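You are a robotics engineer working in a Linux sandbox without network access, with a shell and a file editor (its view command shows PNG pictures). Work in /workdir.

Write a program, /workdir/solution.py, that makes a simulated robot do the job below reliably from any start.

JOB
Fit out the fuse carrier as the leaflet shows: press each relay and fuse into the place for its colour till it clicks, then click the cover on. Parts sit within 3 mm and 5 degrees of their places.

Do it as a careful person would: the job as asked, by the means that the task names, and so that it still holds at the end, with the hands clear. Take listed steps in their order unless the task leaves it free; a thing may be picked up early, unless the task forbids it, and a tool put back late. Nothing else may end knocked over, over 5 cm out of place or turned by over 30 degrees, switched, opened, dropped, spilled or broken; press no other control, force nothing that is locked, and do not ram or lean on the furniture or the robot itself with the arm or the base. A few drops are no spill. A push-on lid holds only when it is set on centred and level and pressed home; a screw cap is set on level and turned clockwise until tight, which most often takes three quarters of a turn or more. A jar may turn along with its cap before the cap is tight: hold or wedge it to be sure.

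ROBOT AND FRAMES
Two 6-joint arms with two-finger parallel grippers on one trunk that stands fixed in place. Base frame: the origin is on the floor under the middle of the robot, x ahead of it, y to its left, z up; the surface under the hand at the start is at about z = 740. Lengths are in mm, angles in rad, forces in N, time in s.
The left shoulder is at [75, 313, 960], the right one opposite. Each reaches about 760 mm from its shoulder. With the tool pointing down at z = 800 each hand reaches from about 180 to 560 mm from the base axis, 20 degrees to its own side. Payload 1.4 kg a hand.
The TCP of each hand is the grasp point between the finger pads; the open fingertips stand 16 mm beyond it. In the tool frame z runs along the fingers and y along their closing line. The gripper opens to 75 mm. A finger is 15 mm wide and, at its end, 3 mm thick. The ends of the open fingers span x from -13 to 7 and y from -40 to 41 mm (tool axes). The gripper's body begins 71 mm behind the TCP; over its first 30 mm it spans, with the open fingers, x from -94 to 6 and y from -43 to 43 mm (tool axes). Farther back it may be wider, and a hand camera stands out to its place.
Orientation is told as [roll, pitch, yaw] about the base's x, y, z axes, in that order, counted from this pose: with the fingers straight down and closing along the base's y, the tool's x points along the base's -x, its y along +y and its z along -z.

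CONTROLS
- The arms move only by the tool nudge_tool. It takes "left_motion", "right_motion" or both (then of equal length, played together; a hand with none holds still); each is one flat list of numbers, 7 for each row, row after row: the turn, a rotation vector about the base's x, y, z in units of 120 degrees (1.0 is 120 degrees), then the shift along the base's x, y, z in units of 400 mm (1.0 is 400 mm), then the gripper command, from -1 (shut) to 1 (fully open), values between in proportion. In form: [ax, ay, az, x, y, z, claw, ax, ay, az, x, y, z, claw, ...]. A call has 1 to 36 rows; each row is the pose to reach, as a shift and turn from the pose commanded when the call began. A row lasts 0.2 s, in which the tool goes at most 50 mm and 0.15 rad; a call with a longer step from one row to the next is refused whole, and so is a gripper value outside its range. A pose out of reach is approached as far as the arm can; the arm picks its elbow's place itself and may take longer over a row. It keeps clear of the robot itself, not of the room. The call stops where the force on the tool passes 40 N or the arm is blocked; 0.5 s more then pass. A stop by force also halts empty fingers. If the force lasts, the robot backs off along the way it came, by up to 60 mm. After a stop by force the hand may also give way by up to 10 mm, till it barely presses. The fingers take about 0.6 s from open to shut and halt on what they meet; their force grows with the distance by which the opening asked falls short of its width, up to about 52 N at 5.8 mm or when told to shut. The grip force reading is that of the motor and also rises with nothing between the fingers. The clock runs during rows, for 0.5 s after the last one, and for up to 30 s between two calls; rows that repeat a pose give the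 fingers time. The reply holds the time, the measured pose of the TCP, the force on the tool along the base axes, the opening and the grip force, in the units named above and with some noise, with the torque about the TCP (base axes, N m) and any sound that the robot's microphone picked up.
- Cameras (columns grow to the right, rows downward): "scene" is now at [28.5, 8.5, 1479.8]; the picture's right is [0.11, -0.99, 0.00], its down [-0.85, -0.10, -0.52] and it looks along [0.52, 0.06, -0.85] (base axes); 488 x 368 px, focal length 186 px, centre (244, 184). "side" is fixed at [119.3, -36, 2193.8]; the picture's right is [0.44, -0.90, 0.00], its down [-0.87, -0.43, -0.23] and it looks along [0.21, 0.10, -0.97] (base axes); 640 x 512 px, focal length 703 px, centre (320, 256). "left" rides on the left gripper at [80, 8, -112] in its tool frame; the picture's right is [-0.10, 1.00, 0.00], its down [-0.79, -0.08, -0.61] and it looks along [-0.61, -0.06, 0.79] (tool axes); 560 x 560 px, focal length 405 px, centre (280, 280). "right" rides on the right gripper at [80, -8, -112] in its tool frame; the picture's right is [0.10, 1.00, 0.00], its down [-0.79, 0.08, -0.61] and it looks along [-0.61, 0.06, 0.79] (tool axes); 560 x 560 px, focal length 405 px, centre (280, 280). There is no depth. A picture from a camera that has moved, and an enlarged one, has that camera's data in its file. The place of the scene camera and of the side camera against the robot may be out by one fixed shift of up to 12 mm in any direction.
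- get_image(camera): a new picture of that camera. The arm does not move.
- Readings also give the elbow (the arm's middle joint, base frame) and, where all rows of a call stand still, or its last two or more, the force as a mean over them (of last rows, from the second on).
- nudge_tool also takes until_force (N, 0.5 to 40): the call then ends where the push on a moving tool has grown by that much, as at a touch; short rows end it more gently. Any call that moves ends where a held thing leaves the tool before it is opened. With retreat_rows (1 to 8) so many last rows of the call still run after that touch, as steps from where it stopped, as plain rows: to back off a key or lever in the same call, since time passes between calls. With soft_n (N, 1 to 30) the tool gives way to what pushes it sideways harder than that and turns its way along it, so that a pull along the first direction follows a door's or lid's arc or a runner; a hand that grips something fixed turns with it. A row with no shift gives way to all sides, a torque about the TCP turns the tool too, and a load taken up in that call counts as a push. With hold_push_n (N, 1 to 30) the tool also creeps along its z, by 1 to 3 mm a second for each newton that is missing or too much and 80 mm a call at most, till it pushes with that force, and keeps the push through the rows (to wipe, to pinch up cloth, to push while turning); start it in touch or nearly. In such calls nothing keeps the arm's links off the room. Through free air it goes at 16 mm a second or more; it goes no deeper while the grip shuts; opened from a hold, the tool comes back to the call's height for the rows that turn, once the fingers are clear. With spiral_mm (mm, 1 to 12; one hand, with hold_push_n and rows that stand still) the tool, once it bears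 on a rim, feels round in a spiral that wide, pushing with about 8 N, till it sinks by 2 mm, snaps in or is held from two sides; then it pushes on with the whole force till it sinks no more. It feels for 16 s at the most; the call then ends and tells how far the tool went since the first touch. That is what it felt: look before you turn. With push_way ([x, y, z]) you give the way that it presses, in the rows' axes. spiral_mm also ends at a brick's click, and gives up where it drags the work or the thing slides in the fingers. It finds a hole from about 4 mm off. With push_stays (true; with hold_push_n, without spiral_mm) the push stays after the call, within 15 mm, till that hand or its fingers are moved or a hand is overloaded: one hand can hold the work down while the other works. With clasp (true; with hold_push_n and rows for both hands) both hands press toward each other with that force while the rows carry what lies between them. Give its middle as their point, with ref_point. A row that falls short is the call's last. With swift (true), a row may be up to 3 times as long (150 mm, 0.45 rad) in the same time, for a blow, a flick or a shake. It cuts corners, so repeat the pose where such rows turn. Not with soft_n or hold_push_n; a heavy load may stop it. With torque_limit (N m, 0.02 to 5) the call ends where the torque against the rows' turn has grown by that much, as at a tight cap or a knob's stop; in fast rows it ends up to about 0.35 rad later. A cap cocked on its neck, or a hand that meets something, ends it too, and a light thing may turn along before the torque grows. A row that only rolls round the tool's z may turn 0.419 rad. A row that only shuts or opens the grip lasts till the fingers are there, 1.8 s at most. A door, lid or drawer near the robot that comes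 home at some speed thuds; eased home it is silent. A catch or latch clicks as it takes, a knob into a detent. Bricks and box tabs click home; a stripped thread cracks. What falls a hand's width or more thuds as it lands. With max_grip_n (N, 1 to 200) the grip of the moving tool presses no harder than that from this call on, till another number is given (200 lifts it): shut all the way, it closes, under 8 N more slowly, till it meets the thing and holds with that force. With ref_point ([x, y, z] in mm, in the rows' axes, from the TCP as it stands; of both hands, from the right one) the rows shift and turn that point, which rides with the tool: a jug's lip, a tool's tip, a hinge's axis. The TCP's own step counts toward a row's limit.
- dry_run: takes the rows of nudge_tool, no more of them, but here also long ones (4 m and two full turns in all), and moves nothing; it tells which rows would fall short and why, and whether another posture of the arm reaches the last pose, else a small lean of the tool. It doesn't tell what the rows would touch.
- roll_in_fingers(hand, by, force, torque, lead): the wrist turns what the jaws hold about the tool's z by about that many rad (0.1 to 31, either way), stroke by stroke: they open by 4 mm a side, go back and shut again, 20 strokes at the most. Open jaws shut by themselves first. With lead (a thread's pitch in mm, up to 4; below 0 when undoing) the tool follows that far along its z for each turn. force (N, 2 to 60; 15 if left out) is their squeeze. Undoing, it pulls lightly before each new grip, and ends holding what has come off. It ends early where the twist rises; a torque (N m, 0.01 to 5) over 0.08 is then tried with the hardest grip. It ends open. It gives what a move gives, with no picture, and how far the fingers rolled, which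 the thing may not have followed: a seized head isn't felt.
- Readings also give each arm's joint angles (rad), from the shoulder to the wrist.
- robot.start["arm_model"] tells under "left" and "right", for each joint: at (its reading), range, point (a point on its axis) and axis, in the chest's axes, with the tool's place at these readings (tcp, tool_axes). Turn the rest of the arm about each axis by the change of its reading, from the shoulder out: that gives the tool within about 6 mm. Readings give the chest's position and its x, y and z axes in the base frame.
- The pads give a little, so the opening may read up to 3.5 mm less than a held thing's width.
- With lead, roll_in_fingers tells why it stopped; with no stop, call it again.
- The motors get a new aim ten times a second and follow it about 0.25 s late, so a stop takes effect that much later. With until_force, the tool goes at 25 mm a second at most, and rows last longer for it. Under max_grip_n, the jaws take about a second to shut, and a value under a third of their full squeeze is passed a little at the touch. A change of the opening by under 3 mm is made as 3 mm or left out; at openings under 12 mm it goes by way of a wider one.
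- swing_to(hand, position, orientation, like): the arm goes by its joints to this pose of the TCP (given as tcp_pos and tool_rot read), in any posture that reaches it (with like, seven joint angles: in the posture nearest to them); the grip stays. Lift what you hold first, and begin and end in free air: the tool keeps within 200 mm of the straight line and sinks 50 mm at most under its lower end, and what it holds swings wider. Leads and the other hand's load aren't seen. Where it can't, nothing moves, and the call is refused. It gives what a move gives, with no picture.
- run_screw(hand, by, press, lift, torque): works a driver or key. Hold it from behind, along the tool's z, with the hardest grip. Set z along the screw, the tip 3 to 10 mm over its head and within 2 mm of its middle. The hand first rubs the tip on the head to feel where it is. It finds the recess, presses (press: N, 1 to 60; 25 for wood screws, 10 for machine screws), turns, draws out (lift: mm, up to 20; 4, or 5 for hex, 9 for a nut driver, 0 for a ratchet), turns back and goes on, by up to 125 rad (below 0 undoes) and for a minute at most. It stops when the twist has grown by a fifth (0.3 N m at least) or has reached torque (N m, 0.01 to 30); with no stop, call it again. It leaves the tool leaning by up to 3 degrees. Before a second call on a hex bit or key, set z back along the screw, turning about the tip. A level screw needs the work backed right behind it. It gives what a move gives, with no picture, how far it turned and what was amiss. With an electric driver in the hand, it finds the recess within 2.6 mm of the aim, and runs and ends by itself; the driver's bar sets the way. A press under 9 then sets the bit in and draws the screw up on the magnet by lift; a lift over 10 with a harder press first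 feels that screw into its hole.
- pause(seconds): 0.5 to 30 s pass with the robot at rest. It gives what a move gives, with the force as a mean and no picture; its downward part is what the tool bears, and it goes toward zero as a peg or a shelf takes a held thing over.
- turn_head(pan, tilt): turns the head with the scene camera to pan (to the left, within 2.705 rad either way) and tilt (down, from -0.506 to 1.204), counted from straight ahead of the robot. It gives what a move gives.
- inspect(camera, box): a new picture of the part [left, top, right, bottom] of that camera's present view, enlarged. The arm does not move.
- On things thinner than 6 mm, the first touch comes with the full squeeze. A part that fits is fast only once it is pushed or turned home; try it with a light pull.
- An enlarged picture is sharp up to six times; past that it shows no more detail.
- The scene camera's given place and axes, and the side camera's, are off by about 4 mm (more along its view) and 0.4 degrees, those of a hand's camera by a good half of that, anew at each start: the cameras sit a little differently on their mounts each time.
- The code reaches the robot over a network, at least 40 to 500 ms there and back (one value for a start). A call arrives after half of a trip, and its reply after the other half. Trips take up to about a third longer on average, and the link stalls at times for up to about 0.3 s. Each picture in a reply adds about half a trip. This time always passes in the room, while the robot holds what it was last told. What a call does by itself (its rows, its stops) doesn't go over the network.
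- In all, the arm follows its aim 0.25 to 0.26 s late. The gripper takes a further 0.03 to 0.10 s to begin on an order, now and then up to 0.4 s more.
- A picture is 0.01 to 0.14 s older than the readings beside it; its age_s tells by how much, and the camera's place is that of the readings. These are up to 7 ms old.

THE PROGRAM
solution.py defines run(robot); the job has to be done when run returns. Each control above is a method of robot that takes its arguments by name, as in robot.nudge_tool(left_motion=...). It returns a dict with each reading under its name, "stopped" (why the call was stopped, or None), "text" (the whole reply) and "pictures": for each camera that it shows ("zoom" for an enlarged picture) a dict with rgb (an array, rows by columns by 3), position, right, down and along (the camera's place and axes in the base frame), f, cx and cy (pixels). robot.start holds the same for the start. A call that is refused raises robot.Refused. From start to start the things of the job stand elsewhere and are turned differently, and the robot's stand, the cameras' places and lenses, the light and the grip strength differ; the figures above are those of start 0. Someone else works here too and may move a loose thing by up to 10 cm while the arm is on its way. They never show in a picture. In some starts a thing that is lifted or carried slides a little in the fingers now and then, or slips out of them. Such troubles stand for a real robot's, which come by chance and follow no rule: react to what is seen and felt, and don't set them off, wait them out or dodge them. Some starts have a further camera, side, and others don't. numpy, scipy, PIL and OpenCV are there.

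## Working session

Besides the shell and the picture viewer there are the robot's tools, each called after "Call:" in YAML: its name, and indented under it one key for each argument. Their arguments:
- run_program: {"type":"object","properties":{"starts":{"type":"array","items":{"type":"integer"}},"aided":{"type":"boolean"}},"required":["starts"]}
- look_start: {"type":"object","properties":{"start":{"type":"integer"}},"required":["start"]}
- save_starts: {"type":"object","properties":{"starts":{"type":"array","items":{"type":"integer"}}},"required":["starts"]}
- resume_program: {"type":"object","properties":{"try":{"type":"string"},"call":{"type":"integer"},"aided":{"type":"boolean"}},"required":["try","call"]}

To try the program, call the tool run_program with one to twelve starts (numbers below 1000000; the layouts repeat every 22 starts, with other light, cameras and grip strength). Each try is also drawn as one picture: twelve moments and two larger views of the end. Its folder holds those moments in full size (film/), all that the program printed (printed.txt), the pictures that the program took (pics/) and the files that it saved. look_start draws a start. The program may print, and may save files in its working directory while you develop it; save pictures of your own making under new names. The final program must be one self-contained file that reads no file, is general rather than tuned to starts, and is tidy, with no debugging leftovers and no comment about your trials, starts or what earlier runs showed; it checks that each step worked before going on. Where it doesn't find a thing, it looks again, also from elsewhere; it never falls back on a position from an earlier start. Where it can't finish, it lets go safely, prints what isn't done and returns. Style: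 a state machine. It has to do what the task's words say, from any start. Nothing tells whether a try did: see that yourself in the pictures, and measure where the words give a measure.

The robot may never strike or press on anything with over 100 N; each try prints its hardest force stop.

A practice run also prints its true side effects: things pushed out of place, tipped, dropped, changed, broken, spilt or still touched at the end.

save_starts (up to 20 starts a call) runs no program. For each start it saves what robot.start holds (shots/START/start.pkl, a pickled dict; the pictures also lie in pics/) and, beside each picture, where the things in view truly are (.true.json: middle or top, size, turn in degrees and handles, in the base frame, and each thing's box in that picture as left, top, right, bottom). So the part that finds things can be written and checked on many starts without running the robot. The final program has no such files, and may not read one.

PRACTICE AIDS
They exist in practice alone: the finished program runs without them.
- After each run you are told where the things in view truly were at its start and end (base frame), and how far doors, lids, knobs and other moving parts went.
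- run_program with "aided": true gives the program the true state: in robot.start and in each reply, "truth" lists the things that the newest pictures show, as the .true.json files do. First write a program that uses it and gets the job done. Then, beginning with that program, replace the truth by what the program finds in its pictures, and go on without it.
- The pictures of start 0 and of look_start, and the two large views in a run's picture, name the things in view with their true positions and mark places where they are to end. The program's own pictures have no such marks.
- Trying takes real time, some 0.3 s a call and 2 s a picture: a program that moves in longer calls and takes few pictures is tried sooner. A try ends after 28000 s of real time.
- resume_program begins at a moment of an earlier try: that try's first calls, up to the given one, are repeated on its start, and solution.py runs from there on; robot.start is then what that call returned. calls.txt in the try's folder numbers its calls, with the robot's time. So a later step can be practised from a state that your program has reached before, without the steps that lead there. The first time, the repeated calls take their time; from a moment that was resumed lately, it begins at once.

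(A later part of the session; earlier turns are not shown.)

```bash
cd /workdir && cat src/c_vision.py src/f_sight.py src/e_shapes.py
```

```text
# ---------------------------------------------------------------- pictures

@dataclass
class View:
    """A picture with its camera's data. The frame is the camera's calibrated pose."""
    camera: str
    rgb: np.ndarray
    focal: float
    centre: np.ndarray
    frame: np.ndarray
    free: np.ndarray = None   # 1 where the robot doesn't block the picture

    @property
    def eye(self):
        return self.frame[:3, 3]

    @property
    def size(self):
        return np.array(self.rgb.shape[1::-1])

    def pixels(self, points):
        local = (points - self.eye) @ self.frame[:3, :3]
        return local[..., :2] / np.maximum(local[..., 2:], 1) * self.focal + self.centre

    def rays(self, pixels):
        flat = (np.asarray(pixels) - self.centre) / self.focal
        return unit(vectors(flat[..., 0], flat[..., 1], 1) @ self.frame[:3, :3].T)

    def on_level(self, pixels, height):
        rays = self.rays(pixels)
        return self.eye + rays * (height - self.eye[2]) / np.minimum(rays[..., 2:], -1e-3)

    def scale(self, point):
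        """Pixels to the mm at a point."""
        return self.focal / max((point - self.eye) @ self.frame[:3, 2], 1)

    def around(self, point, radius, scale):
        """The part of the picture within a radius of a point, at no more than this many pixels to the mm."""
        factor = min(scale / self.scale(point), 2.0)
        side = 2 * int(radius * self.scale(point) * factor) + 1
        corner = self.pixels(point) * factor - side // 2
        warp = np.column_stack([np.eye(2) * factor, -corner])
        free = np.ones(self.rgb.shape[:2], np.uint8) if self.free is None else self.free
        rgb = cv2.warpAffine(blur(self.rgb, max(0.5 / factor, 0.5)), warp, (side, side), borderMode=cv2.BORDER_REPLICATE)
        return View(self.camera, rgb, self.focal * factor, self.centre * factor - corner, self.frame,
                    cv2.warpAffine(free, warp, (side, side), flags=cv2.INTER_NEAREST))

    def outline(self, solids):
        """A mask of where the bodies lie in the picture."""
        mask = np.zeros(self.rgb.shape[:2], np.uint8)
        for solid in solids:
            points = solid.corners[(solid.corners - self.eye) @ self.frame[:3, 2] > 5]
            if len(points) > 2:
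                hull = cv2.convexHull(np.round(np.clip(self.pixels(points), -2e4, 2e4) * 16).astype(np.int32))
                cv2.fillConvexPoly(mask, hull, 1, cv2.LINE_8, 4)
        return mask

    def shows(self, pixels):
        inside = ((pixels > 1) & (pixels < self.size - 2)).all(-1)
        return inside if self.free is None else inside & (sample(self.free, pixels) > 0)


def sample(image, pixels):
    """An image's values between its pixels."""
    count = int(np.prod(pixels.shape[:-1]))
    spots = np.zeros((count // 512 + 1, 512, 2), np.float32)
    spots.reshape(-1, 2)[:count] = np.clip(pixels.reshape(-1, 2), -9, 9000)
    values = cv2.remap(image, spots, None, cv2.INTER_LINEAR, borderMode=cv2.BORDER_REPLICATE)
    return values.reshape((-1,) + image.shape[2:])[:count].reshape(pixels.shape[:-1] + image.shape[2:])


def blur(image, sigma):
    return cv2.GaussianBlur(image.astype(np.float32), (0, 0), sigma)


def across(view, points, directions):
    """Pixels of points on lines, and the unit normals of those lines in the picture."""
    pixels = view.pixels(points)
    along = unit(view.pixels(points + directions) - pixels)
    return pixels, along[..., ::-1] * (1, -1)


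@dataclass
class Matches:
    """Model points, each with the line in a picture on which it was found."""
    view: View
    points: np.ndarray
    pixels: np.ndarray
    normals: np.ndarray
    weights: np.ndarray
    worth: np.ndarray = None   # the weights that perfect edges would have

    def misses(self, frames):
        gaps = ((self.view.pixels(place(frames, self.points)) - self.pixels) * self.normals).sum(-1)
        return gaps / self.view.scale(frames.reshape(-1, 4, 4)[0, :3, 3])


PROBE = np.array([0.05, 0.05, 0.05, 1e-3, 1e-3, 1e-3])


def fit_pose(frame, matches, tolerance, expected, spread):
    """Robustly fit a pose to matches, held near an expected pose by a 6 x 6 spread."""
    hold = np.linalg.inv(spread)
    weights = np.concatenate([m.weights for m in matches])
    for _ in range(3):
        frames = moved(frame, np.vstack([np.zeros(6), np.diag(PROBE)]))
        misses = np.hstack([m.misses(frames) for m in matches]) / tolerance
        trust = np.sqrt(weights) / (1 + misses[0] ** 2)
        errors = np.hstack([misses * trust, offset_between(expected, frames) @ hold.T])
        slopes = (errors[1:] - errors[0]).T
        frame = moved(frame, -np.linalg.lstsq(slopes, errors[0], rcond=None)[0] * PROBE)
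    return frame


def spread_of(shifts, turns, axes=np.eye(4)):
    """How far a pose may be off along and about the axes of a frame."""
    out = np.zeros((6, 6))
    out[:3, :3], out[3:, 3:] = axes[:3, :3] * shifts, axes[:3, :3] * turns
    return out


def find_fingertips(pictures, view, mount, width):
    """The point midway between the open fingertips, in the hand camera's frame."""
    light = np.percentile([p.mean(-1) for p in pictures], 80, axis=0).astype(np.float32)
    model = View(view.camera, view.rgb, view.focal, view.centre, mount)
    tips = FINGER_CORNER + np.outer((-1, 1), EY) * (width / 2 + 1.5)
    rays = []
    for pixel in model.pixels(tips):
        columns, rows = np.meshgrid(np.arange(-32, 32, 0.25), np.arange(-30, 40, 0.25))
        spots = pixel + np.stack([columns, rows], -1)
        patch = sample(light, spots)
        labels = cv2.connectedComponents((patch < np.percentile(patch, [5, 70]).mean()).astype(np.uint8))[1]
        finger = labels == np.bincount(labels[-1], minlength=2)[1:].argmax() + 1
        top = np.argmax(finger.sum(1) >= 12)
        end = slice(top + 8, top + 24)
        rays.append(model.rays([spots[end][finger[end]][:, 0].mean(), spots[top, 0, 1]]))
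    ranges = np.linalg.lstsq(np.column_stack([-rays[0], rays[1]]), tips[1] - tips[0], rcond=None)[0]
    middle = model.eye + ranges @ rays / 2
    skew = length(ranges[1] * rays[1] - ranges[0] * rays[0] - (tips[1] - tips[0]))
    if not (skew < 1.5 and length(middle - FINGER_CORNER) < 18):
        return None
    return place(inverse(mount), middle)
# ------------------------------------------------------- recognising things
# Pictures are balanced so that the table has TABLE_COLOUR.

TABLE_COLOUR = np.array([180.0, 169.0, 144.0])
HUES = {"red": (2, 11, 0.3), "orange": (21, 8, 0.3), "yellow": (49, 9, 0.4), "green": (131, 35, 0.25),
        "blue": (222, 35, 0.33), "wood": (33, 5.5, 0.32)}   # hue and its tolerance in degrees, least saturation
BRIGHT_COLOURS = ("red", "orange", "yellow", "green", "blue")


def likeness(rgb, colour):
    """How much each pixel looks like a colour, from 0 to 1."""
    def above(value, limit, softness):
        return np.clip(0.5 + (value - limit) / softness, 0, 1)

    hue, saturation, value = cv2.split(cv2.cvtColor(np.float32(rgb / TABLE_COLOUR[0]), cv2.COLOR_RGB2HSV))
    warmth = (rgb[..., 0] - rgb[..., 2]) / (rgb.max(-1) + 1)
    if colour == "black":
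        glossy = 0.75 * above(0.07, warmth, 0.06) * above(0.9, value, 0.1)
        return np.maximum(above(0.47, value, 0.15), glossy) * above(0.38, saturation, 0.1)
    if colour == "dark":
        return above(0.55, value, 0.15) * above(0.38, saturation, 0.1)
    if colour == "paper":
        return above(0.14, warmth, 0.05) * above(value, 0.55, 0.1) * above(0.2, saturation, 0.1)
    if colour == "table":
        return above(warmth, 0.14, 0.05) * above(0.32, saturation, 0.06) * above(value, 0.45, 0.1)
    middle, tolerance, least = HUES[colour]
    return (above(tolerance, abs((hue - middle + 180) % 360 - 180), 3) * above(saturation, least, 0.1)
            * above(value, 0.16, 0.08))


def blobs(view, mask, least, most, point):
    """The middles of a mask's patches whose areas, in mm2 near a point's level, lie in a range."""
    _, _, boxes, middles = cv2.connectedComponentsWithStats(mask.astype(np.uint8))
    areas = [area / view.scale(view.on_level(middle, point[2])) ** 2 if area > 5 else 0
             for area, middle in zip(boxes[1:, 4], middles[1:])]
    return [middles[1 + i] for i in np.argsort(areas)[::-1] if least < areas[i] < most]


@dataclass
class Fit:
    """A pose found in a picture."""
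    frame: np.ndarray
    score: float     # for ranking rival poses in the same picture
    support: float   # the share of the edges that were found
    fill: float      # the share of the body that has its colour
    shown: float     # the share of the edges that aren't hidden


def best_of(fits):
    return max(fits, key=lambda fit: fit.score)


class Patch:
    """The part of a picture round one thing, made ready for matching a shape."""

    def __init__(self, view, point, radius, colour, blockers, pixels=170):
        self.source = view, point, radius, colour
        self.view = view = view.around(point, radius, pixels / radius)
        self.scale = view.scale(point)
        self.grain = 1 / min(self.scale, self.source[0].scale(point))   # the finest detail, in mm
        self.blockers = [solid for solid in blockers if view.outline([solid]).any()]
        known = view.outline(self.blockers) > 0
        self.own = likeness(blur(view.rgb, 0.7), colour)
        foreign = 1 - likeness(blur(view.rgb, 0.7), "table")
        self.layers = np.log(view.rgb + 25) / 0.08
        self.judged = (view.free > 0) & ~known
        if colour in HUES:
            self.judged |= (view.free > 0) & (self.own > 0.5)
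            self.layers = np.dstack([self.layers, 3 * self.own])
            foreign = np.clip(foreign - self.own, 0, 1)
        self.votes = np.dstack([2 * self.own - 1, foreign - 0.5]) * self.judged[..., None]

    def match(self, shape, frame, reach):
        """Look for each of a shape's edges up to `reach` mm to either side of where it should be."""
        view, worth = self.view, shape.edges_seen(self.view, frame)
        seen = np.flatnonzero(worth)
        points = place(frame, shape.points[seen])
        seen = seen[view.shows(view.pixels(points)) & ~hidden_by(self.blockers, points, view.eye, 0)]
        pixels, normals = across(view, place(frame, shape.points[seen]), shape.directions[seen] @ frame[:3, :3].T)
        span = max(reach, 1.5 * self.grain) * self.scale
        count = int(np.clip(span / 0.5, 3, 16))
        offsets = np.arange(-count - 1, count + 2) * span / count
        spots = pixels[:, None] + offsets[:, None] * normals[:, None]
        stride = normals[:, None] * max(span / count, 0.9 * self.grain * self.scale)
        contrast = length(sample(self.layers, spots + stride) - sample(self.layers, spots - stride))
        before, here, after = contrast[:, :-2], contrast[:, 1:-1], contrast[:, 2:]
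        strength = here ** 2 / (here ** 2 + 1) * ((here >= before) & (here > after))
        peak = (strength * here ** 0.2 * np.exp(-0.7 * (offsets[1:-1] / span) ** 2)).argmax(1)
        before, here, after, strength = (a[np.arange(len(peak)), peak] for a in (before, here, after, strength))
        between = np.clip((after - before) / np.maximum(4 * here - 2 * before - 2 * after, 1e-6), -0.5, 0.5)
        found = pixels + normals * (offsets[peak + 1] + between * span / count)[:, None]
        return Matches(view, shape.points[seen], found, normals, worth[seen] * strength, worth[seen])

    def regions(self, shape, frame):
        """Masks of a shape's body and of the rest of it."""
        body = self.view.outline([shape.body.at(frame)])
        return np.dstack([body, self.view.outline(shape.solids(frame)[1:]) & ~body])

    def judge(self, shape, frame, slack=0.3):
        slack = max(slack, 0.6 * self.grain, 0.006 * shape.radius)
        matches = self.match(shape, frame, 2.5 * slack)
        found = (matches.weights * np.exp(-0.5 * (matches.misses(frame) / slack) ** 2)).sum()
        worth, regions = matches.worth.sum(), self.regions(shape, frame)
        score = (found - 0.4 * worth) + (regions * self.votes).sum() / (2 * shape.spacing * self.scale) ** 2
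        body, doubt = (regions[..., 0] > 0) & self.judged, 0.03 * regions[..., 0].sum() + 1
        return Fit(frame, score, found / (worth + 1), (self.own[body].sum() + 0.45 * doubt) / (body.sum() + doubt),
                   worth / shape.edges_seen(self.view, frame).sum())

    def refine(self, shape, frame, spread, reach, expected=None):
        """Draw a pose onto the edges, looking less and less far for them."""
        expected = frame if expected is None else expected
        for step in np.geomspace(reach, max(0.45, 1.5 * self.grain), 6):
            frame = fit_pose(frame, [self.match(shape, frame, step)], 0.35 * step, expected, spread)
        return self.judge(shape, frame)

    def slide(self, shape, frames, level):
        """Slide each pose over the picture, on its level or at its distance; gives the best places, best first."""
        view = self.view
        slopes = [cv2.Sobel(self.layers, -1, dx, 1 - dx) / 4 for dx in (1, 0)]
        edges = ((slopes[0] + 1j * slopes[1]) ** 2).sum(-1)
        edges *= view.free / (abs(edges) + 6)
        image = np.dstack([self.votes / (2 * shape.spacing * self.scale) ** 2, edges.real, edges.imag]).astype(np.float32)
        found = []
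        for frame in frames:
            worth = shape.edges_seen(view, frame)
            seen = worth > 0
            pixels, normals = across(view, place(frame, shape.points[seen]), shape.directions[seen] @ frame[:3, :3].T)
            columns, rows = np.clip(np.round(pixels).astype(int), 0, view.size - 1).T
            drawn = np.zeros_like(edges)
            np.add.at(drawn, (rows, columns), worth[seen] * (normals @ (1, 1j)) ** 2)
            template = np.dstack([self.regions(shape, frame), drawn.real, drawn.imag]).astype(np.float32)
            scores = cv2.matchTemplate(image, template[rows.min():rows.max() + 1, columns.min():columns.max() + 1],
                                       cv2.TM_CCORR)
            _, top, _, corner = cv2.minMaxLoc(scores)
            middle = place(frame, shape.middle)
            pixel = view.pixels(middle) + corner - (columns.min(), rows.min())
            moved_to = view.on_level(pixel, middle[2]) if level else view.eye + view.rays(pixel) * length(middle - view.eye)
            found.append((top - 0.35 * worth.sum(), shift(moved_to - middle) @ frame))
        return [frame for _, frame in sorted(found, key=lambda pair: -pair[0])]

    def search(self, shape, frames, spread, level=True):
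        """The best fit that can be reached from any of these poses."""
        coarse = Patch(*self.source, self.blockers, pixels=40)
        return best_of(self.refine(shape, frame, spread, 2.5 * coarse.grain) for frame in coarse.slide(shape, frames, level)[:8])


def lying_poses(shape, view, pixel, level, leaning=False):
    """All the ways in which a thing may lie on a level with its body at a pixel."""
    rests = list(RESTS.get(shape, [np.eye(4)]))
    if leaning:
        rests += [turn(axis, angle * DEG) @ rests[0] for axis in (0, 1) for angle in (-40, -18, 18, 40)]
    frames = []
    for rest in rests:
        yaws = np.arange(0, 180 if abs(rest[2, 2]) > 0.99 else 360, 12 if shape in RESTS else 5) * DEG
        if shape is LEAFLET:
            yaws = heading(view.rays(pixel)) + np.arange(-135, -44, 5) * DEG
        for frame in shape.resting(turn(2, yaws) @ rest, level):
            middle = place(frame, shape.middle)
            frames.append(shift(view.on_level(pixel, middle[2]) - middle) @ frame)
    return frames


def read_plan(view, leaflet):
    """The colours that the leaflet's picture from above gives to K1..K4 and F1..F8."""
    expected = leaflet @ PLAN_ON_LEAFLET
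    patch = Patch(view, expected[:3, 3], 100, "dark", [])
    fit = best_of(patch.refine(PLAN, expected @ shift(start), spread_of((10, 10, 8), 0.02, expected), 5)
                  for start in corners((-7, 0, 7), (-7, 0, 7), 0))
    maps = np.dstack([likeness(blur(patch.view.rgb, 0.7), colour) for colour in BRIGHT_COLOURS])
    colours = []
    for spot in np.vstack([RELAY_PLACES, FUSE_PLACES]):
        area = (spot + corners(np.arange(-8, 9), np.arange(-9, 10, 3), 0)) * PLAN_SCALE
        shares = sample(maps, patch.view.pixels(place(fit.frame, area))).mean(0)
        colours.append(BRIGHT_COLOURS[shares.argmax()] if shares.max() > 0.12 else "black")
    trace("leaflet", fit.support, fit.fill, colours)
    return colours if fit.support > 0.5 and "black" not in colours[len(RELAY_PLACES):] else None
# ------------------------------------------------------ shapes and their edges
# A part's frame lies in the middle of its underside and is upright when the part is seated.

def bevelled(half_x, half_y, low, high, bevel):
    half = np.array([half_x, half_y, (high - low) / 2])
    return Solid.around(np.vstack([CUBE * (half - bevel * (1 - axis)) for axis in np.eye(3)]) + EZ * (low + high) / 2)


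def blade(x, y, half_width, reach):
    outline = [corners((-0.5, 0.5), (-half_width, half_width), (0, 1.7 - reach)),
               corners((-0.3, 0.3), (1.3 - half_width, half_width - 1.3), -reach)]
    return Solid.around(np.vstack(outline) + (x, y, 0))


class Shape:
    """A rigid thing made of convex pieces, with points along their edges. The first piece is its body."""

    def __init__(self, name, pieces, spacing=2.0, clear=()):
        self.name, self.pieces, self.body = name, pieces + list(clear), pieces[0]
        self.opaque, self.spacing = pieces, spacing
        self.corners = np.vstack([piece.corners for piece in self.pieces])
        self.low, self.high = self.body.corners.min(0), self.body.corners.max(0)
        self.middle = (self.low + self.high) / 2
        self.radius = length(self.corners - self.middle).max()
        rows = []
        for index, piece in enumerate(self.pieces):
            hull = ConvexHull(piece.corners)
            for face, neighbours in enumerate(hull.neighbors):
                for corner, other in enumerate(neighbours):
                    sides = hull.equations[[face, other], :3]
                    start, end = piece.corners[np.delete(hull.simplices[face], corner)]
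                    count = int(length(end - start) / spacing) if length(end - start) > 3 else 0
                    if face < other and sides[0] @ sides[1] < 0.95:
                        rows += [np.r_[start + (end - start) * (i + 0.5) / count, unit(end - start), sides.ravel(), index]
                                 for i in range(count)]
        rows = np.array(rows)
        self.points, self.directions = rows[:, :3], rows[:, 3:6]
        self.sides, self.owners = rows[:, 6:12].reshape(-1, 2, 3), rows[:, 12]

    def solids(self, frame):
        return [piece.at(frame) for piece in self.pieces]

    def edges_seen(self, view, frame):
        """What each edge point is worth: most on the outline, less on a crease, nothing where hidden."""
        eye = place(inverse(frame), view.eye)
        sight = unit(eye - self.points)
        facing = (np.einsum("nk,nsk->ns", sight, self.sides) > 0).sum(1)
        worth = np.array([0, 1, 0.3])[facing] * np.sqrt(1.0001 - (sight * self.directions).sum(1) ** 2)
        for index, piece in enumerate(self.opaque[:2]):
            others = np.flatnonzero((worth > 0) & (self.owners != index))
            worth[others[piece.hides(self.points[others], eye, -0.05)]] = 0
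        return worth

    def resting(self, frame, level):
        """The same pose, raised or lowered till the thing bears on a level."""
        return shift(vectors(z=level - place(frame, self.corners)[..., 2].min(-1))) @ frame


FUSE = Shape("fuse", [bevelled(4.5, 14.5, 0, 22, 1.2)] + [blade(0, y, 4.05, 12) for y in (-8.5, 8.5)])
RELAY = Shape("relay", [bevelled(15, 12, 2.5, 27.9, 1.5), Solid.block(15, 11.9, 0, 2.5)]
              + [blade(x, y, 3.3, 11.1) for x, y in ((-9.5, 0), (9.5, 0), (0, -6.5), (0, 6.5))])
COVER = Shape("cover", [bevelled(30, 7, 44.5, 66.7, 1.8)], 4.0, clear=[Solid.block(128.3, 61.3, 0, 44.5)])
RACKS = [Shape("fuse rack", [Solid.block(75, 56, 0, 20)], 6.0), Shape("relay rack", [Solid.block(110, 24, 0, 20)], 6.0)]
PAGE = shift(2 * EZ) @ turn(0, 60 * DEG)   # the leaflet's face, from the middle of its lower edge
LEAFLET = Shape("leaflet", [Solid.around(corners((-210, 210), (0, 300), (-1, 0))).at(PAGE)], 12.0)
LEAFLET_STAND = Solid.around(np.vstack([LEAFLET.corners, corners((-210, 210), (0, 195), 0)]))
PLAN = Shape("plan", [Solid.block(68.5, 30.8, -0.1, 0)], 4.0)   # the leaflet's picture from above
PLAN_ON_LEAFLET, PLAN_SCALE = PAGE @ shift((125.3, 63.6, 0)), 0.443
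# The ways in which each thing can lie on a level, the most usual first.
RESTS = {FUSE: [turn(1, np.pi / 2), turn(0, np.pi / 2), turn(0, np.pi), np.eye(4)],
         RELAY: [turn(0, np.pi / 2), turn(1, np.pi / 2), turn(0, np.pi), np.eye(4)]}
```

```bash
cd /workdir && sed -n 278,302p src/l_job.py; cat dev/harness.py dev/rep.py dev/sm dev/lg dev/mid.py; cat dev/off.py | head -80; cat src/b_kinematics.py; ls runs | tail -20
```

```text
                    calibration.add(arm, view, seen)
            tips = find_fingertips([view.rgb for view in views], views[0], arm.drawn_mount, arm.width)
            if tips is not None:
                trace("tips", place(arm.drawn_mount, tips), place(arm.mount, tips))
                calibration.fingertips[arm.name] = tips
            rig.balance_on_table(views[3:], scene.table, scene.solids())
            self.park(arm)
        calibration.solve()
        trace("calibrated", calibration.carrier[:3, 3], [(a.errors[0] / DEG, a.errors[3, :3]) for a in rig.arms])
        self.calibration = calibration  # DEV
        scene.carrier_moved(calibration.carrier)
        self.align_head()
        self.calibrated = True
        return State.READ_LEAFLET

    def read_leaflet(self):
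        scene = self.scene
        for leaflet in scene.all_of(LEAFLET):
            view = self.rig.look("scene", place(leaflet.frame @ PLAN_ON_LEAFLET, 1.5 * PLAN.corners))
            if colours := read_plan(view, leaflet.frame):
                scene.sockets = [Socket(f"K{k + 1}", RELAY, colours[k], shift(spot), 0) for k, spot in enumerate(RELAY_PLACES)]
                scene.sockets += [Socket(f"F{k + 1}", FUSE, colours[len(RELAY_PLACES) + k], shift(spot), 1 + k // 4)
                                  for k, spot in enumerate(FUSE_PLACES)]
                scene.sockets.append(Socket("cover", COVER, "dark", shift(COVER_SEAT * EZ), 3))
                return State.CHOOSE
import pickle as _pk, time as _time, os as _os
np.set_printoptions(precision=2, suppress=True, linewidth=250)
_LOG = open('log.txt', 'w'); _N = [0]; _T0 = _time.time(); _CALLS = [0]; _TRUTH = [None]
_os.makedirs('views', exist_ok=True)
def trace(*w):
    if w and isinstance(w[0], str) and w[0] == 'view':
        v, rig = w[1:]; _N[0] += 1; v.n = _N[0]
        d = dict(v.__dict__); d['rgb'] = cv2.imencode('.png', np.clip(v.rgb[..., ::-1]*.8, 0, 255).round().astype(np.uint8), [cv2.IMWRITE_PNG_COMPRESSION, 1])[1]
        if v.free is not None: d['free'] = cv2.imencode('.png', v.free)[1]
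        d['arms'] = {a.name: dict(joints=a.joints, drift=a.drift, tool=a.tool, width=a.width, hold=a.hold, mount=a.mount) for a in rig.arms}
        d['gain'] = 1.25; d['truth'] = _TRUTH[0]; d['call'] = _CALLS[0]
        _pk.dump(d, open(f'views/{_N[0]:04d}.pkl', 'wb')); return
    s = ' '.join(f'{x:.2f}' if isinstance(x, (float, np.floating)) else ' '.join(str(x).split()) if isinstance(x, np.ndarray) else str(x) for x in w)
    print(f'c{_CALLS[0]} v{_N[0]} {_time.time()-_T0:.0f}s {s}', file=_LOG, flush=True)
_call = Rig.call
def _logged(self, control, **k):
    _CALLS[0] += 1
    r = _call(self, control, **k)
    _TRUTH[0] = r.get('truth', _TRUTH[0])
    x = [l for l in r['text'].split('\n') if not l.startswith(('left_', 'right_', 't:', 'chest', 'head', 'right joints', 'left joints', 'stopped in', 'stops so far'))]
    if x and control not in ('inspect', 'get_image'): trace('  TEXT', ' | '.join(x)[:300])
    return r
Rig.call = _logged

import traceback as _tb, gzip as _gz, types as _ty
_os.makedirs('states', exist_ok=True)
_MOVES = open('moves.pkl', 'wb')
_send = Rig.send
def _sent(self, arm, aims, **k):
    q0, a0, parts = arm.joints, arm.aim, None
    r = _send(self, arm, aims, **k)
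    _pk.dump(dict(call=_CALLS[0], arm=arm.name, q0=q0, aim0=a0, aims=np.array(aims), q1=arm.joints, stopped=r, parts=parts, force=arm.force, torque=arm.torque, width=arm.width, opening=arm.opening, t=self.reply['t'], goal=getattr(arm, 'goal', None)), _MOVES); _MOVES.flush()
    arm.goal = None
    return r
Rig.send = _sent
_follow = Rig.follow
def _followed(self, arm, path, *a, **k):
    arm.goal = np.atleast_2d(path)[-1]
    return _follow(self, arm, path, *a, **k)
Rig.follow = _followed
SNAP
_trace = trace
def trace(*w):
    if w and isinstance(w[0], str) and w[0] == 'STATE' and JOB.calibrated:
        save_job(f'states/{_CALLS[0]:04d}_{w[1]}.pkl', JOB, globals())
        w += (f't={JOB.rig.reply["t"]:.0f}',)
    _trace(*w)

def resumed(robot, path):
    job = load_job(path, robot, globals()); globals()['JOB'] = job
    name = _os.path.basename(path)[:-4]
    _CALLS[0] = int(name[:4]); job.state = State[name[5:]]
    _TRUTH[0] = robot.start.get('truth')
    return job

def finish_job(job):
    try: job.run()
    except Exception:
        trace('CRASH', _tb.format_exc()); raise

def run(robot):
    job = Job(robot); globals()['JOB'] = job
    finish_job(job)
import glob
def rep(a,b,n=1):
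    hits=[(f,open(f).read()) for f in glob.glob('/workdir/src/*.py')]; hits=[(f,s) for f,s in hits if a in s]
    c=sum(s.count(a) for f,s in hits)
    assert c==n or (n==0 and c>0),(c,a)
    for f,s in hits: open(f,'w').write(s.replace(a,b))
def redef(name,new):
    """replace a whole def/class (by its header text) with new text"""
    hits=[]
    for f in glob.glob('/workdir/src/*.py'):
        L=open(f).read().split('\n')
        hits+=[(f,L,i) for i,l in enumerate(L) if l.lstrip().startswith(name)]
    assert len(hits)==1,(name,len(hits))
    f,L,i=hits[0]; ind=len(L[i])-len(L[i].lstrip()); j=i+1
    while j<len(L) and (not L[j].strip() or len(L[j])-len(L[j].lstrip())>ind): j+=1
    while not L[j-1].strip(): j-=1
    if not new.strip():
        while not L[i-1].strip(): i-=1
    open(f,'w').write('\n'.join(L[:i]+(new.strip('\n').split('\n') if new.strip() else [])+L[j:]))
#!/usr/bin/env python3
"""sm RUN... : one line per socket with the state letters and setbacks"""
import sys,glob,re
A=dict(FIND_CARRIER='',CALIBRATE='',READ_LEAFLET='',CHOOSE='',SEARCH='?',APPROACH='a',DRAG='D',GRASP='g',DECIDE='',HAND_OVER='H',PUT_DOWN='P',SET_IN='s',PRESS='p',CHECK='c',PRESS_AGAIN='R',RECOVER='',FINISH='$')
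for pat in sys.argv[1:]:
  for d in sorted(glob.glob(f'/workdir/runs/{pat}*')):
    out='';cur=None;last=''
    for l in open(d+'/log.txt'):
        w=l.split()
        if len(w)<4 or not re.match(r'c\d+$',w[0]): continue
        if w[3]=='STATE':
            if w[5]!=cur and A[w[4]]: cur=w[5]; out+=f' {cur}@{w[0][1:]}:'
            out+=A[w[4]]
        elif w[3]=='SETBACK': t=' '.join(w[4:])[:50]; out+=f'[{w[0]} {"=" if t==last else t}]'; last=t
        elif w[3]=='landed': out+='.'
        elif w[3]=='push' and w[5]=='0': out+='!'
        elif w[3]=='stopped': out+='<'+' '.join(w[5:])[:14]+'>'
        elif w[3]=='CRASH': out+=' CRASH'
    print(d.split('/')[-1],out,w[2])
#!/bin/bash
# lg RUN [from-call] [to-call]
awk -v a=${2:-0} -v b=${3:-999999} '{c=substr($1,2)+0} c>=a && c<=b' /workdir/runs/$1/log.txt | grep -v -E "  found|  no |  path|  carrier|  examined|stops so far" | cut -c1-220
MOST_SETBACKS, MOST_STATES = 7, 330
import sys,pickle,glob,time; sys.path.insert(0,'/workdir/dev')
import full
from full import *
from mont import mont
np.set_printoptions(precision=2,suppress=True,linewidth=200)
def verbose(on=True): full.trace=(lambda *a: print(*a) if a[0]!='view' else None) if on else (lambda *a:None)
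def lv(run,n):
    d=pickle.load(open(f'/workdir/runs/{run}/views/{n:04d}.pkl','rb'))
    v=View(d['camera'],cv2.imdecode(d['rgb'],1)[...,::-1].copy(),d['focal'],d['centre'],d['frame'],None if d['free'] is None else cv2.imdecode(d['free'],0))
    for k in d:
        if k not in ('rgb','free'): setattr(v,k,d[k])
    v.rgb=v.rgb.astype(np.float32)*d.get('gain',1)
    return v
def nv(run): return len(glob.glob(f'/workdir/runs/{run}/views/*.pkl'))
def bgr(v,g=.7): return (255*np.clip(v.rgb[...,::-1]/255.,0,1)**g).astype(np.uint8)
def dots(im,uv,c=(0,0,255),r=1):
    for u in np.reshape(uv,(-1,2)):
        if abs(u).max()<5000: cv2.circle(im,tuple(int(round(x*16)) for x in u),int(r*16),c,-1,cv2.LINE_AA,4)
    return im
def label(im,t): cv2.putText(im,str(t),(4,18),0,.6,(255,0,255),2); return im
D6=np.array([1,1,1,DEG,DEG,DEG])
def wire(v,shape,frame,radius=None,size=240,text=''):
    radius=radius or shape.radius*1.4; c=place(frame,shape.middle); k=size/2/(radius*v.scale(c)); o=v.pixels(c)*k-size/2
    im=cv2.warpAffine(bgr(v),np.column_stack([np.eye(2)*k,-o]),(size,size),flags=cv2.INTER_CUBIC)
    return label(dots(im,v.pixels(place(frame,shape.points[shape.edges_seen(v,frame)>0]))*k-o,(255,0,255),.6),text)
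exec(open('/workdir/dev/snap.py').read())
def lj(run,call):
    f=sorted(glob.glob(f'/workdir/runs/{run}/states/{call:04d}_*.pkl' if isinstance(call,int) else f'/workdir/runs/{run}/states/{call}.pkl'))[0]
    return load_job(f,None,vars(full))
def moves(run):
    f=open(f'/workdir/runs/{run}/moves.pkl','rb'); out=[]
    while True:
        try: out.append(pickle.load(f))
        except EOFError: return out
# -------------------------------------------------------------- kinematics

UPPER_ARM, FOREARM, ELBOW_BEND = 264.0, 252.2, 0.2402
SHOULDER_OUT, WRIST = 20.0, 74.0
WRIST_TO_TCP = np.array([44.0, 0.0, 166.5])
STIFFNESS = np.array([80, 80, 80, 10, 10, 10]) * 1000.0   # N mm / rad
JOINT_LOW = np.array([-2.0, -1.0, ELBOW_BEND + 0.12, -1.52, -1.45, -2.03])
JOINT_HIGH = np.array([2.0, 2.0, 2.85, 1.52, 1.45, 2.03])
POINTING_DOWN = turn(1, np.pi)


def link_frames(stand, joints):
    """The frames at the six joints and, last, at the TCP, of an arm that stands at a pose."""
    q = np.moveaxis(np.asarray(joints), -1, 0)
    steps = [stand @ turn(2, q[0]),
             shift(EX * SHOULDER_OUT) @ turn(1, q[1]),
             shift(EZ * UPPER_ARM) @ turn(1, q[2] - ELBOW_BEND),
             shift(EZ * FOREARM) @ turn(1, q[3] + ELBOW_BEND),
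             shift(EZ * WRIST) @ turn(0, -q[4]),
             turn(2, q[5]),
             shift(WRIST_TO_TCP)]
    return list(itertools.accumulate(steps, np.matmul))


def forward(stand, joints):
    return link_frames(stand, joints)[-1]


def solve_joints(stand, tool):
    """Joint angles for tool poses; the elbow lies below its range where a pose is too far."""
    tool = inverse(stand) @ tool
    wrist = place(tool, -WRIST_TO_TCP)
    azimuth = heading(wrist)
    local = turn(2, -azimuth) @ tool
    pitch = np.arctan2(local[..., 0, 2], local[..., 2, 2]) % (2 * np.pi)
    sway = np.arcsin(np.clip(local[..., 1, 2], -1, 1))
    roll = heading((turn(0, sway) @ turn(1, -pitch) @ local)[..., :3, 0])
    out = length(wrist[..., :2]) - SHOULDER_OUT - WRIST * np.sin(pitch)
    up = wrist[..., 2] - WRIST * np.cos(pitch)
    cosine = (out ** 2 + up ** 2 - UPPER_ARM ** 2 - FOREARM ** 2) / (2 * UPPER_ARM * FOREARM)
    bend = np.arccos(np.clip(cosine, -1, 1)) - np.maximum(cosine - 1, 0)
    shoulder = np.arctan2(out, up) - np.arctan2(FOREARM * np.sin(bend), UPPER_ARM + FOREARM * np.cos(bend))
    elbow = bend + ELBOW_BEND
    return np.stack([azimuth, shoulder, elbow, pitch - shoulder - elbow, sway, roll], -1)


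def joint_room(joints):
    """How far the nearest joint is from the end of its range."""
    return np.minimum(joints - JOINT_LOW, JOINT_HIGH - joints).min(-1)


def jacobian(stand, joints, point):
    """Shift of a point on the tool and turn of the tool for each joint, 6 x 6."""
    frames = np.array(link_frames(stand, joints)[:6])
    axes = np.einsum("nij,nj->ni", frames[:, :3, :3], [EZ, EY, EY, EY, -EX, EZ])
    return np.vstack([np.cross(axes, point - frames[:, :3, 3]).T, axes.T])


def gravity_load(stand, joints):
    """Rough torque of the arm's own weight on each joint, as a share of its usual most."""
    frames = link_frames(stand, joints)
    masses = [(1.2, 1, 132.0), (1.0, 2, 126.0), (0.45, 3, 37.0), (0.4, 4, 0.0), (0.6, 5, 70.0)]
    loads = []
    for joint, (axis, most) in enumerate(zip([EZ, EY, EY, EY, -EX, EZ], [1, 1100, 600, 150, 50, 1])):
        lever = sum(mass * (place(frames[link], EZ * along) - frames[joint][..., :3, 3])
                    for mass, link, along in masses if link >= joint)
        loads.append((np.cross(lever, -EZ) * (frames[joint][..., :3, :3] @ axis)).sum(-1) / most)
    return np.stack(loads, -1)
015_start0
016_start0
017_start0
018_start0
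019_start1
019_start2
020_start4
020_start7
021_start4
022_start4
023_start5
023_start6
024_start10
024_start5
024_start6
024_start9
025_start10
025_start5
025_start6
025_start9
```

```bash
cd /workdir && dev/sm 025 | cut -c1-900; for s in 9 10; do echo == $s; c=$(grep -m1 "STATE APPROACH cover" runs/025_start$s/log.txt | cut -d' ' -f1 | tr -d c); dev/lg 025_start$s $c | grep -v TEXT | cut -c1-170 | head -40; done
```

```text
025_start10  K1@97:agHPags.pc K2@163:agHPags.pc K3@230:ag<stopped in row>[c236 stopped in row 9 (right hand): the held thing left]agHPags.pc K4@328:agHPagPags.pc F1@411:agPagHs.pc F2@481:agHs.pc F3@535:agPagHs.pc F4@603:agPagHs.pc F5@674:agHs..pc F6@734:agHs.pc F7@787:agHs.pc F8@840:agHs.pc cover@893:agPags.pc$ 1056s
025_start5  K1@91:agHs.pc K2@140:agHs.pc K3@187:aDagPagHs.pc K4@276:agPagHs.pc F1@338:aDagHs.pc F2@410:agHs.pc F3@463:agHs.pc F4@513:agPagHs.pc F5@578:agH[c588 no clear path]H<the arm can't >s.pc F6@633:aDaDagHs.pc F7@734:agPagHs.pc F8@799:?agH<stopped in row>[c817 stopped in row 11 (left hand): the force on the to]H<stopped in row>[c820 stopped in row 9 (left hand): the held thing left ]?a[c848 the thing isn't where it was]?a[c873 =]?a[c894 the thing is hidden from here]aDaDagHs.pc cover@1006:ags......[c1067 the part doesn't go in]s......[c1118 =]s......[c1169 =]Pags...p!!<stopped in row>!cR<stopped in row>!cRc$ 1559s
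025_start6  K1@93:agPagHPagPagPagPagPagPagPagPagPags.pc K2@273:agHs.pc K3@325:agPagPagHs..pc K4@413:a[c415 the thing isn't where it was]?agPagHs.pc F1@496:agHs..pc F2@551:aDaDaDaDaDaDag[c686 the fingers are 0 mm apart, so they don't hold the] F3@702:agHs.pc F4@750:agHs.pc F2@798:ag[c806 =]a[c824 the thing is out of reach]ag[c848 the fingers are 24 mm apart, so they don't hold th]agPagHs....pc F5@948:ag[c961 the fingers are 0 mm apart, so they don't hold the]ags<stopped in row>[c987 stopped in row 4 (right hand): the held thing left]aDaDagHPagHs.pc F6@1131:aDag[c1163 the fingers are 0 mm apart, so they don't hold the]ag[c1191 =]aDagPagHs.pc F7@1300:agHs.pc F8@1352:a[c1352 the thing is out of reach]a[c1365 =]a[c1378 =]a[c1391 =]a[c1404 =]a[c1417 =]a[c1430 =]a[c1443 =]$ 1846s
025_start9  K1@91:agHs.pc K2@139:agHs.pc K3@185:agPagHs.pc K4@247:agHs.pc F1@297:agHs.pc F2@346:aDagPagHs..pc F3@440:agHs....pc F4@511:a[c513 the thing isn't where it was]agHs......pc F5@611:aDaDagPagHs.pc F6@722:agHs.pc F7@773:ag[c785 the fingers are 0 mm apart, so they don't hold the]agHs.pc F8@854:aDagP<the arm can't >[c888 the arm can't go there]agHs.pc cover@955:ags..pc$ 1112s
== 9
c955 v228 1075s STATE APPROACH cover t=1370
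c955 v228 1075s   reach right dark [ 623.03 -411.55 791.45] 26.00 [-30.]
c957 v229 1078s   seen 0.85 0.91 0.54 [ 0.14 -2.62 5.24 -0.47 -0.05 -0.1 ] -0.14
c957 v229 1078s STATE GRASP cover t=1376
c958 v229 1079s   settle [-0.07 0.99 -0.37]
c959 v229 1080s   at grasp [ 0.78 2.14 0.2 0.18 -0.05 0.22] [-2.2 0.2 0.2]
c961 v229 1082s STATE DECIDE cover t=1384
c962 v230 1082s   hold right 13.60 0.80 0.94 0.46 [ 3.33 0.43 -2.81 -0.17 0.04 -0.23]
c962 v230 1082s   held [1] [-30.02] [0.99] [-7.2 0.44 49.84] 0.48
c962 v230 1082s STATE SET_IN cover t=1384
c965 v231 1087s   hold right 13.60 0.86 0.95 0.46 [-0.02 -0.02 -0.01 -0.04 0.04 -0.02]
c967 v233 1088s   head sees cover 0.79 0.72 [-0.81 0.87 0.06 -0. -0. -0.21] [ 1.77 -4.39 8.47 -0.02 -0.02 -0. ]
c968 v233 1089s   settle [-3.4 -0.48 -6.59]
c969 v233 1091s   settle [-2.96 -0.07 -6.61]
c970 v233 1092s   settle [-2.84 -0.38 -0.16]
c971 v233 1093s   landed 3.41 [-2.7 0.14 4.59] [ 1.2 0.5 -0.8]
c973 v234 1096s   hold right 13.60 0.87 0.96 0.46 [ 0.02 -0.94 0.01 -0.02 -0.01 -0.17]
c975 v236 1097s   head sees cover 0.80 0.73 [-0.83 0.2 0.07 -0. -0. -0.17] [ 3.4 -6.7 5.17 -0.03 -0.02 -0. ]
c976 v236 1098s   settle [-4.38 -1.76 -7.4 ]
c977 v236 1099s   settle [-4.14 -1.22 -6.97]
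c978 v236 1100s   settle [-3.59 -1.18 -3.08]
c979 v236 1102s   landed 7.26 [-1.75 -0.61 0.74] [-0.6 -0.4 2.6]
c980 v236 1104s   borne 7.32 [-2.56 -0.26 0.68] [ 0.7 -0.2 -1.3]
c980 v236 1104s STATE PRESS cover t=1411
c981 v236 1108s   push 22.00 1 [-1.89 0.19 -0.78 -0.2 0.45 0.2 ] [-5.3 -1.3 0.6]
c983 v236 1110s STATE CHECK cover t=1420
c985 v237 1112s   sits cover True 0.81 0.98 1.00 [-0.02 -0.02 -1.26 -0.06 -0.15 0.09]
c985 v237 1112s STATE CHOOSE cover t=1425
c985 v237 1112s STATE FINISH cover t=1425
== 10
c893 v199 1008s STATE APPROACH cover t=1318
c893 v199 1008s   reach right dark [ 762.21 -326.34 795.46] 26.00 [-60.]
c895 v200 1011s   seen 0.65 0.81 0.53 [-1.84 -3.38 1.02 -0.17 -0. 0.85] 0.71
c895 v200 1011s STATE GRASP cover t=1326
c896 v200 1011s   settle [-0.35 2.06 1.59]
c897 v200 1012s   settle [-0.23 2.15 1.74]
c898 v200 1012s   settle [-0.3 1.42 0.8 ]
c899 v200 1013s   settle [-0.35 0.44 -1.17]
c900 v200 1014s   at grasp [ 0.57 -1.3 1.17 -0.03 -0.56 0.2 ] [-2.5 0.3 -0.1]
c902 v200 1016s STATE DECIDE cover t=1337
c903 v201 1017s   hold right 13.60 0.77 0.92 0.46 [-3.18 0.36 2.89 0.06 -0.07 -0.01]
c903 v201 1017s   held [1] [-60.44] [0.89] [-2.13 -0.4 54.53] inf
c903 v201 1017s STATE PUT_DOWN cover t=1337
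c903 v201 1017s   put down -0.29 0.35
c906 v201 1023s   laid [ 0.18 -0.91 -0.15 -0.24 0.08 -0.11] [340. 34. 739.86]
c908 v201 1025s STATE APPROACH cover t=1349
c908 v201 1025s   reach left dark [340. 34. 795.46] 72.00 [-30.]
c911 v202 1030s   seen 0.75 0.91 0.54 [ 2.95 -1.13 -1.05 -0.17 -0.01 -0.21] -1.48
c911 v202 1030s STATE GRASP cover t=1360
c912 v202 1030s   settle [-0.78 2.36 -0.31]
c913 v202 1031s   settle [ 0.39 1.11 -0.9 ]
c914 v202 1032s   at grasp [-0.11 2.07 -0.8 0.38 -0.05 0.53] [0.1 0. 0.2]
c916 v202 1034s STATE DECIDE cover t=1369
c917 v203 1035s   hold left 59.60 0.83 0.95 0.37 [-0.17 -0.35 -0.1 0.22 -0.02 0.22]
c917 v203 1035s   held [0] [-30.23] [0.82] [ 0.3 -4.03 49.46] 1.20
c917 v203 1035s STATE SET_IN cover t=1369
c920 v204 1040s   hold left 59.60 0.88 0.94 0.37 [ 0.14 -0.02 0.08 0.15 -0.01 0.28]
c922 v206 1041s   head sees cover 0.86 0.50 [-2.27 0.41 0.09 0. -0. 0.22] [-6.11 -6.8 11.56 -0.02 -0.02 -3.14]
c923 v206 1042s   settle [-1.23 3.53 -5.88]
c924 v206 1044s   settle [-1.43 3.12 -6.83]
c925 v206 1045s   settle [-2.43 3.13 -6.27]
c926 v206 1046s   landed 4.27 [-1.19 1.84 3.73] [ 1.3 -0.4 -1.6]
c927 v206 1048s   borne 6.49 [0.11 1.66 1.51] [-3.7 0.7 2.1]
c927 v206 1048s STATE PRESS cover t=1386
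c928 v206 1053s   push 22.00 1 [-0.59 1.8 0.01 0.07 0.19 0.31] [-1.7 1.4 -1.4]
c930 v206 1054s STATE CHECK cover t=1394
c932 v207 1056s   sits cover True 0.86 0.98 1.00 [-0.01 -0.02 -0.68 0.07 -0.67 0.09]
c932 v207 1056s STATE CHOOSE cover t=1399
c932 v207 1056s STATE FINISH cover t=1399
```

```bash
cd /workdir && s=5; c=$(grep -m1 "STATE APPROACH cover" runs/025_start$s/log.txt | cut -d' ' -f1 | tr -d c); dev/lg 025_start$s $c | grep -v TEXT | cut -c1-170 | head -36
```

```text
c1006 v232 1273s STATE APPROACH cover t=1696
c1006 v232 1273s   reach right dark [ 579.83 -384.74 795.41] 72.00 [-24.]
c1008 v233 1276s   seen 0.83 0.97 0.49 [ 1.65 -2.79 -0.95 -0.14 0.12 0.64] -1.42
c1008 v233 1276s STATE GRASP cover t=1704
c1009 v233 1277s   settle [ 2.74 -2.38 1.7 ]
c1010 v233 1277s   settle [ 3.39 -2.04 2.53]
c1011 v233 1278s   settle [ 1.78 -1.63 -0.39]
c1012 v233 1279s   settle [ 0.98 -1.01 -1.01]
c1013 v233 1279s   at grasp [ 2.92 -2.19 1.17 -0.06 -0.43 0.68] [-1.8 0.3 -0.3]
c1015 v233 1282s STATE DECIDE cover t=1718
c1016 v234 1282s   hold right 59.50 0.81 0.98 0.40 [-1.1 0.23 -0.64 0.14 -0.08 0.17]
c1016 v234 1282s   held [0] [-24.36] [0.69] [-0.26 -5.17 50.29] 0.98
c1016 v234 1282s STATE SET_IN cover t=1718
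c1019 v235 1287s   hold right 59.50 0.76 0.97 0.40 [ 0.08 0.2 0.05 0.03 -0.06 -0.13]
c1021 v237 1288s   head sees cover 0.75 0.59 [-2.86 -0.4 0.03 0. -0. -0.87] [ 4.44 -6.6 6.34 0.02 -0.02 -3.14]
c1022 v237 1290s   settle [ 0.33 -3.61 -6.9 ]
c1023 v237 1291s   settle [-1.22 -4.39 -6.62]
c1024 v237 1292s   settle [-1.97 -4.79 -5.62]
c1025 v237 1293s   landed 1.90 [-0.13 -1.72 6.1 ] [ 0.4 -0.8 -0.2]
c1026 v237 1296s   borne 2.09 [ 0.44 -2.04 5.91] [0.8 0.7 3. ]
c1027 v237 1299s   borne 2.32 [ 1.02 -1.77 5.68] [-3.1 -0.8 -0.2]
c1029 v238 1301s   hold right 59.50 0.80 0.97 0.41 [-2.17 0.42 0.48 -0.18 -0.04 -0.5 ]
c1031 v240 1302s   head sees cover 0.70 0.60 [-3.02 0.31 0. -0. -0. -0.45] [ 6.86 -1.5 8.42 0.02 -0.02 -3.14]
c1032 v240 1303s   settle [ 0.27 -4.65 -4.38]
c1033 v240 1305s   settle [-2.55 -6.37 -5.94]
c1034 v240 1306s   settle [-0.88 -4.83 -6.94]
c1035 v240 1307s   landed 1.39 [ 1.73 -2.38 6.61] [-0.4 -0.3 0.4]
c1037 v241 1309s   hold right 59.50 0.82 0.97 0.40 [-2.37 -0.24 0.36 -0.06 -0.03 -0.2 ]
c1039 v243 1311s   head sees cover 0.73 0.59 [-2.05 0.09 0.04 -0. -0. -0.24] [ 6.93 -1.06 8.65 0.02 -0.02 -3.13]
c1040 v243 1312s   settle [ 0.31 -4. -5.67]
c1041 v243 1313s   settle [-0.75 -4.61 -5.24]
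c1042 v243 1314s   settle [-1.9 -4.78 -5.13]
c1043 v243 1316s   landed 0.80 [-0.28 -2.74 7.2 ] [-1.2 -2.1 3.8]
c1045 v244 1317s   hold right 59.50 0.76 0.95 0.40 [-1.06 -0.16 -0.61 0.1 0.01 -0.07]
c1047 v246 1319s   head sees cover 0.70 0.60 [-1.15 0.31 -0. -0. -0. -0.2 ] [ 5.84 -1.51 7.12 0.02 -0.03 -3.13]
c1048 v246 1320s   settle [-0.22 -5.49 -7.58]
```

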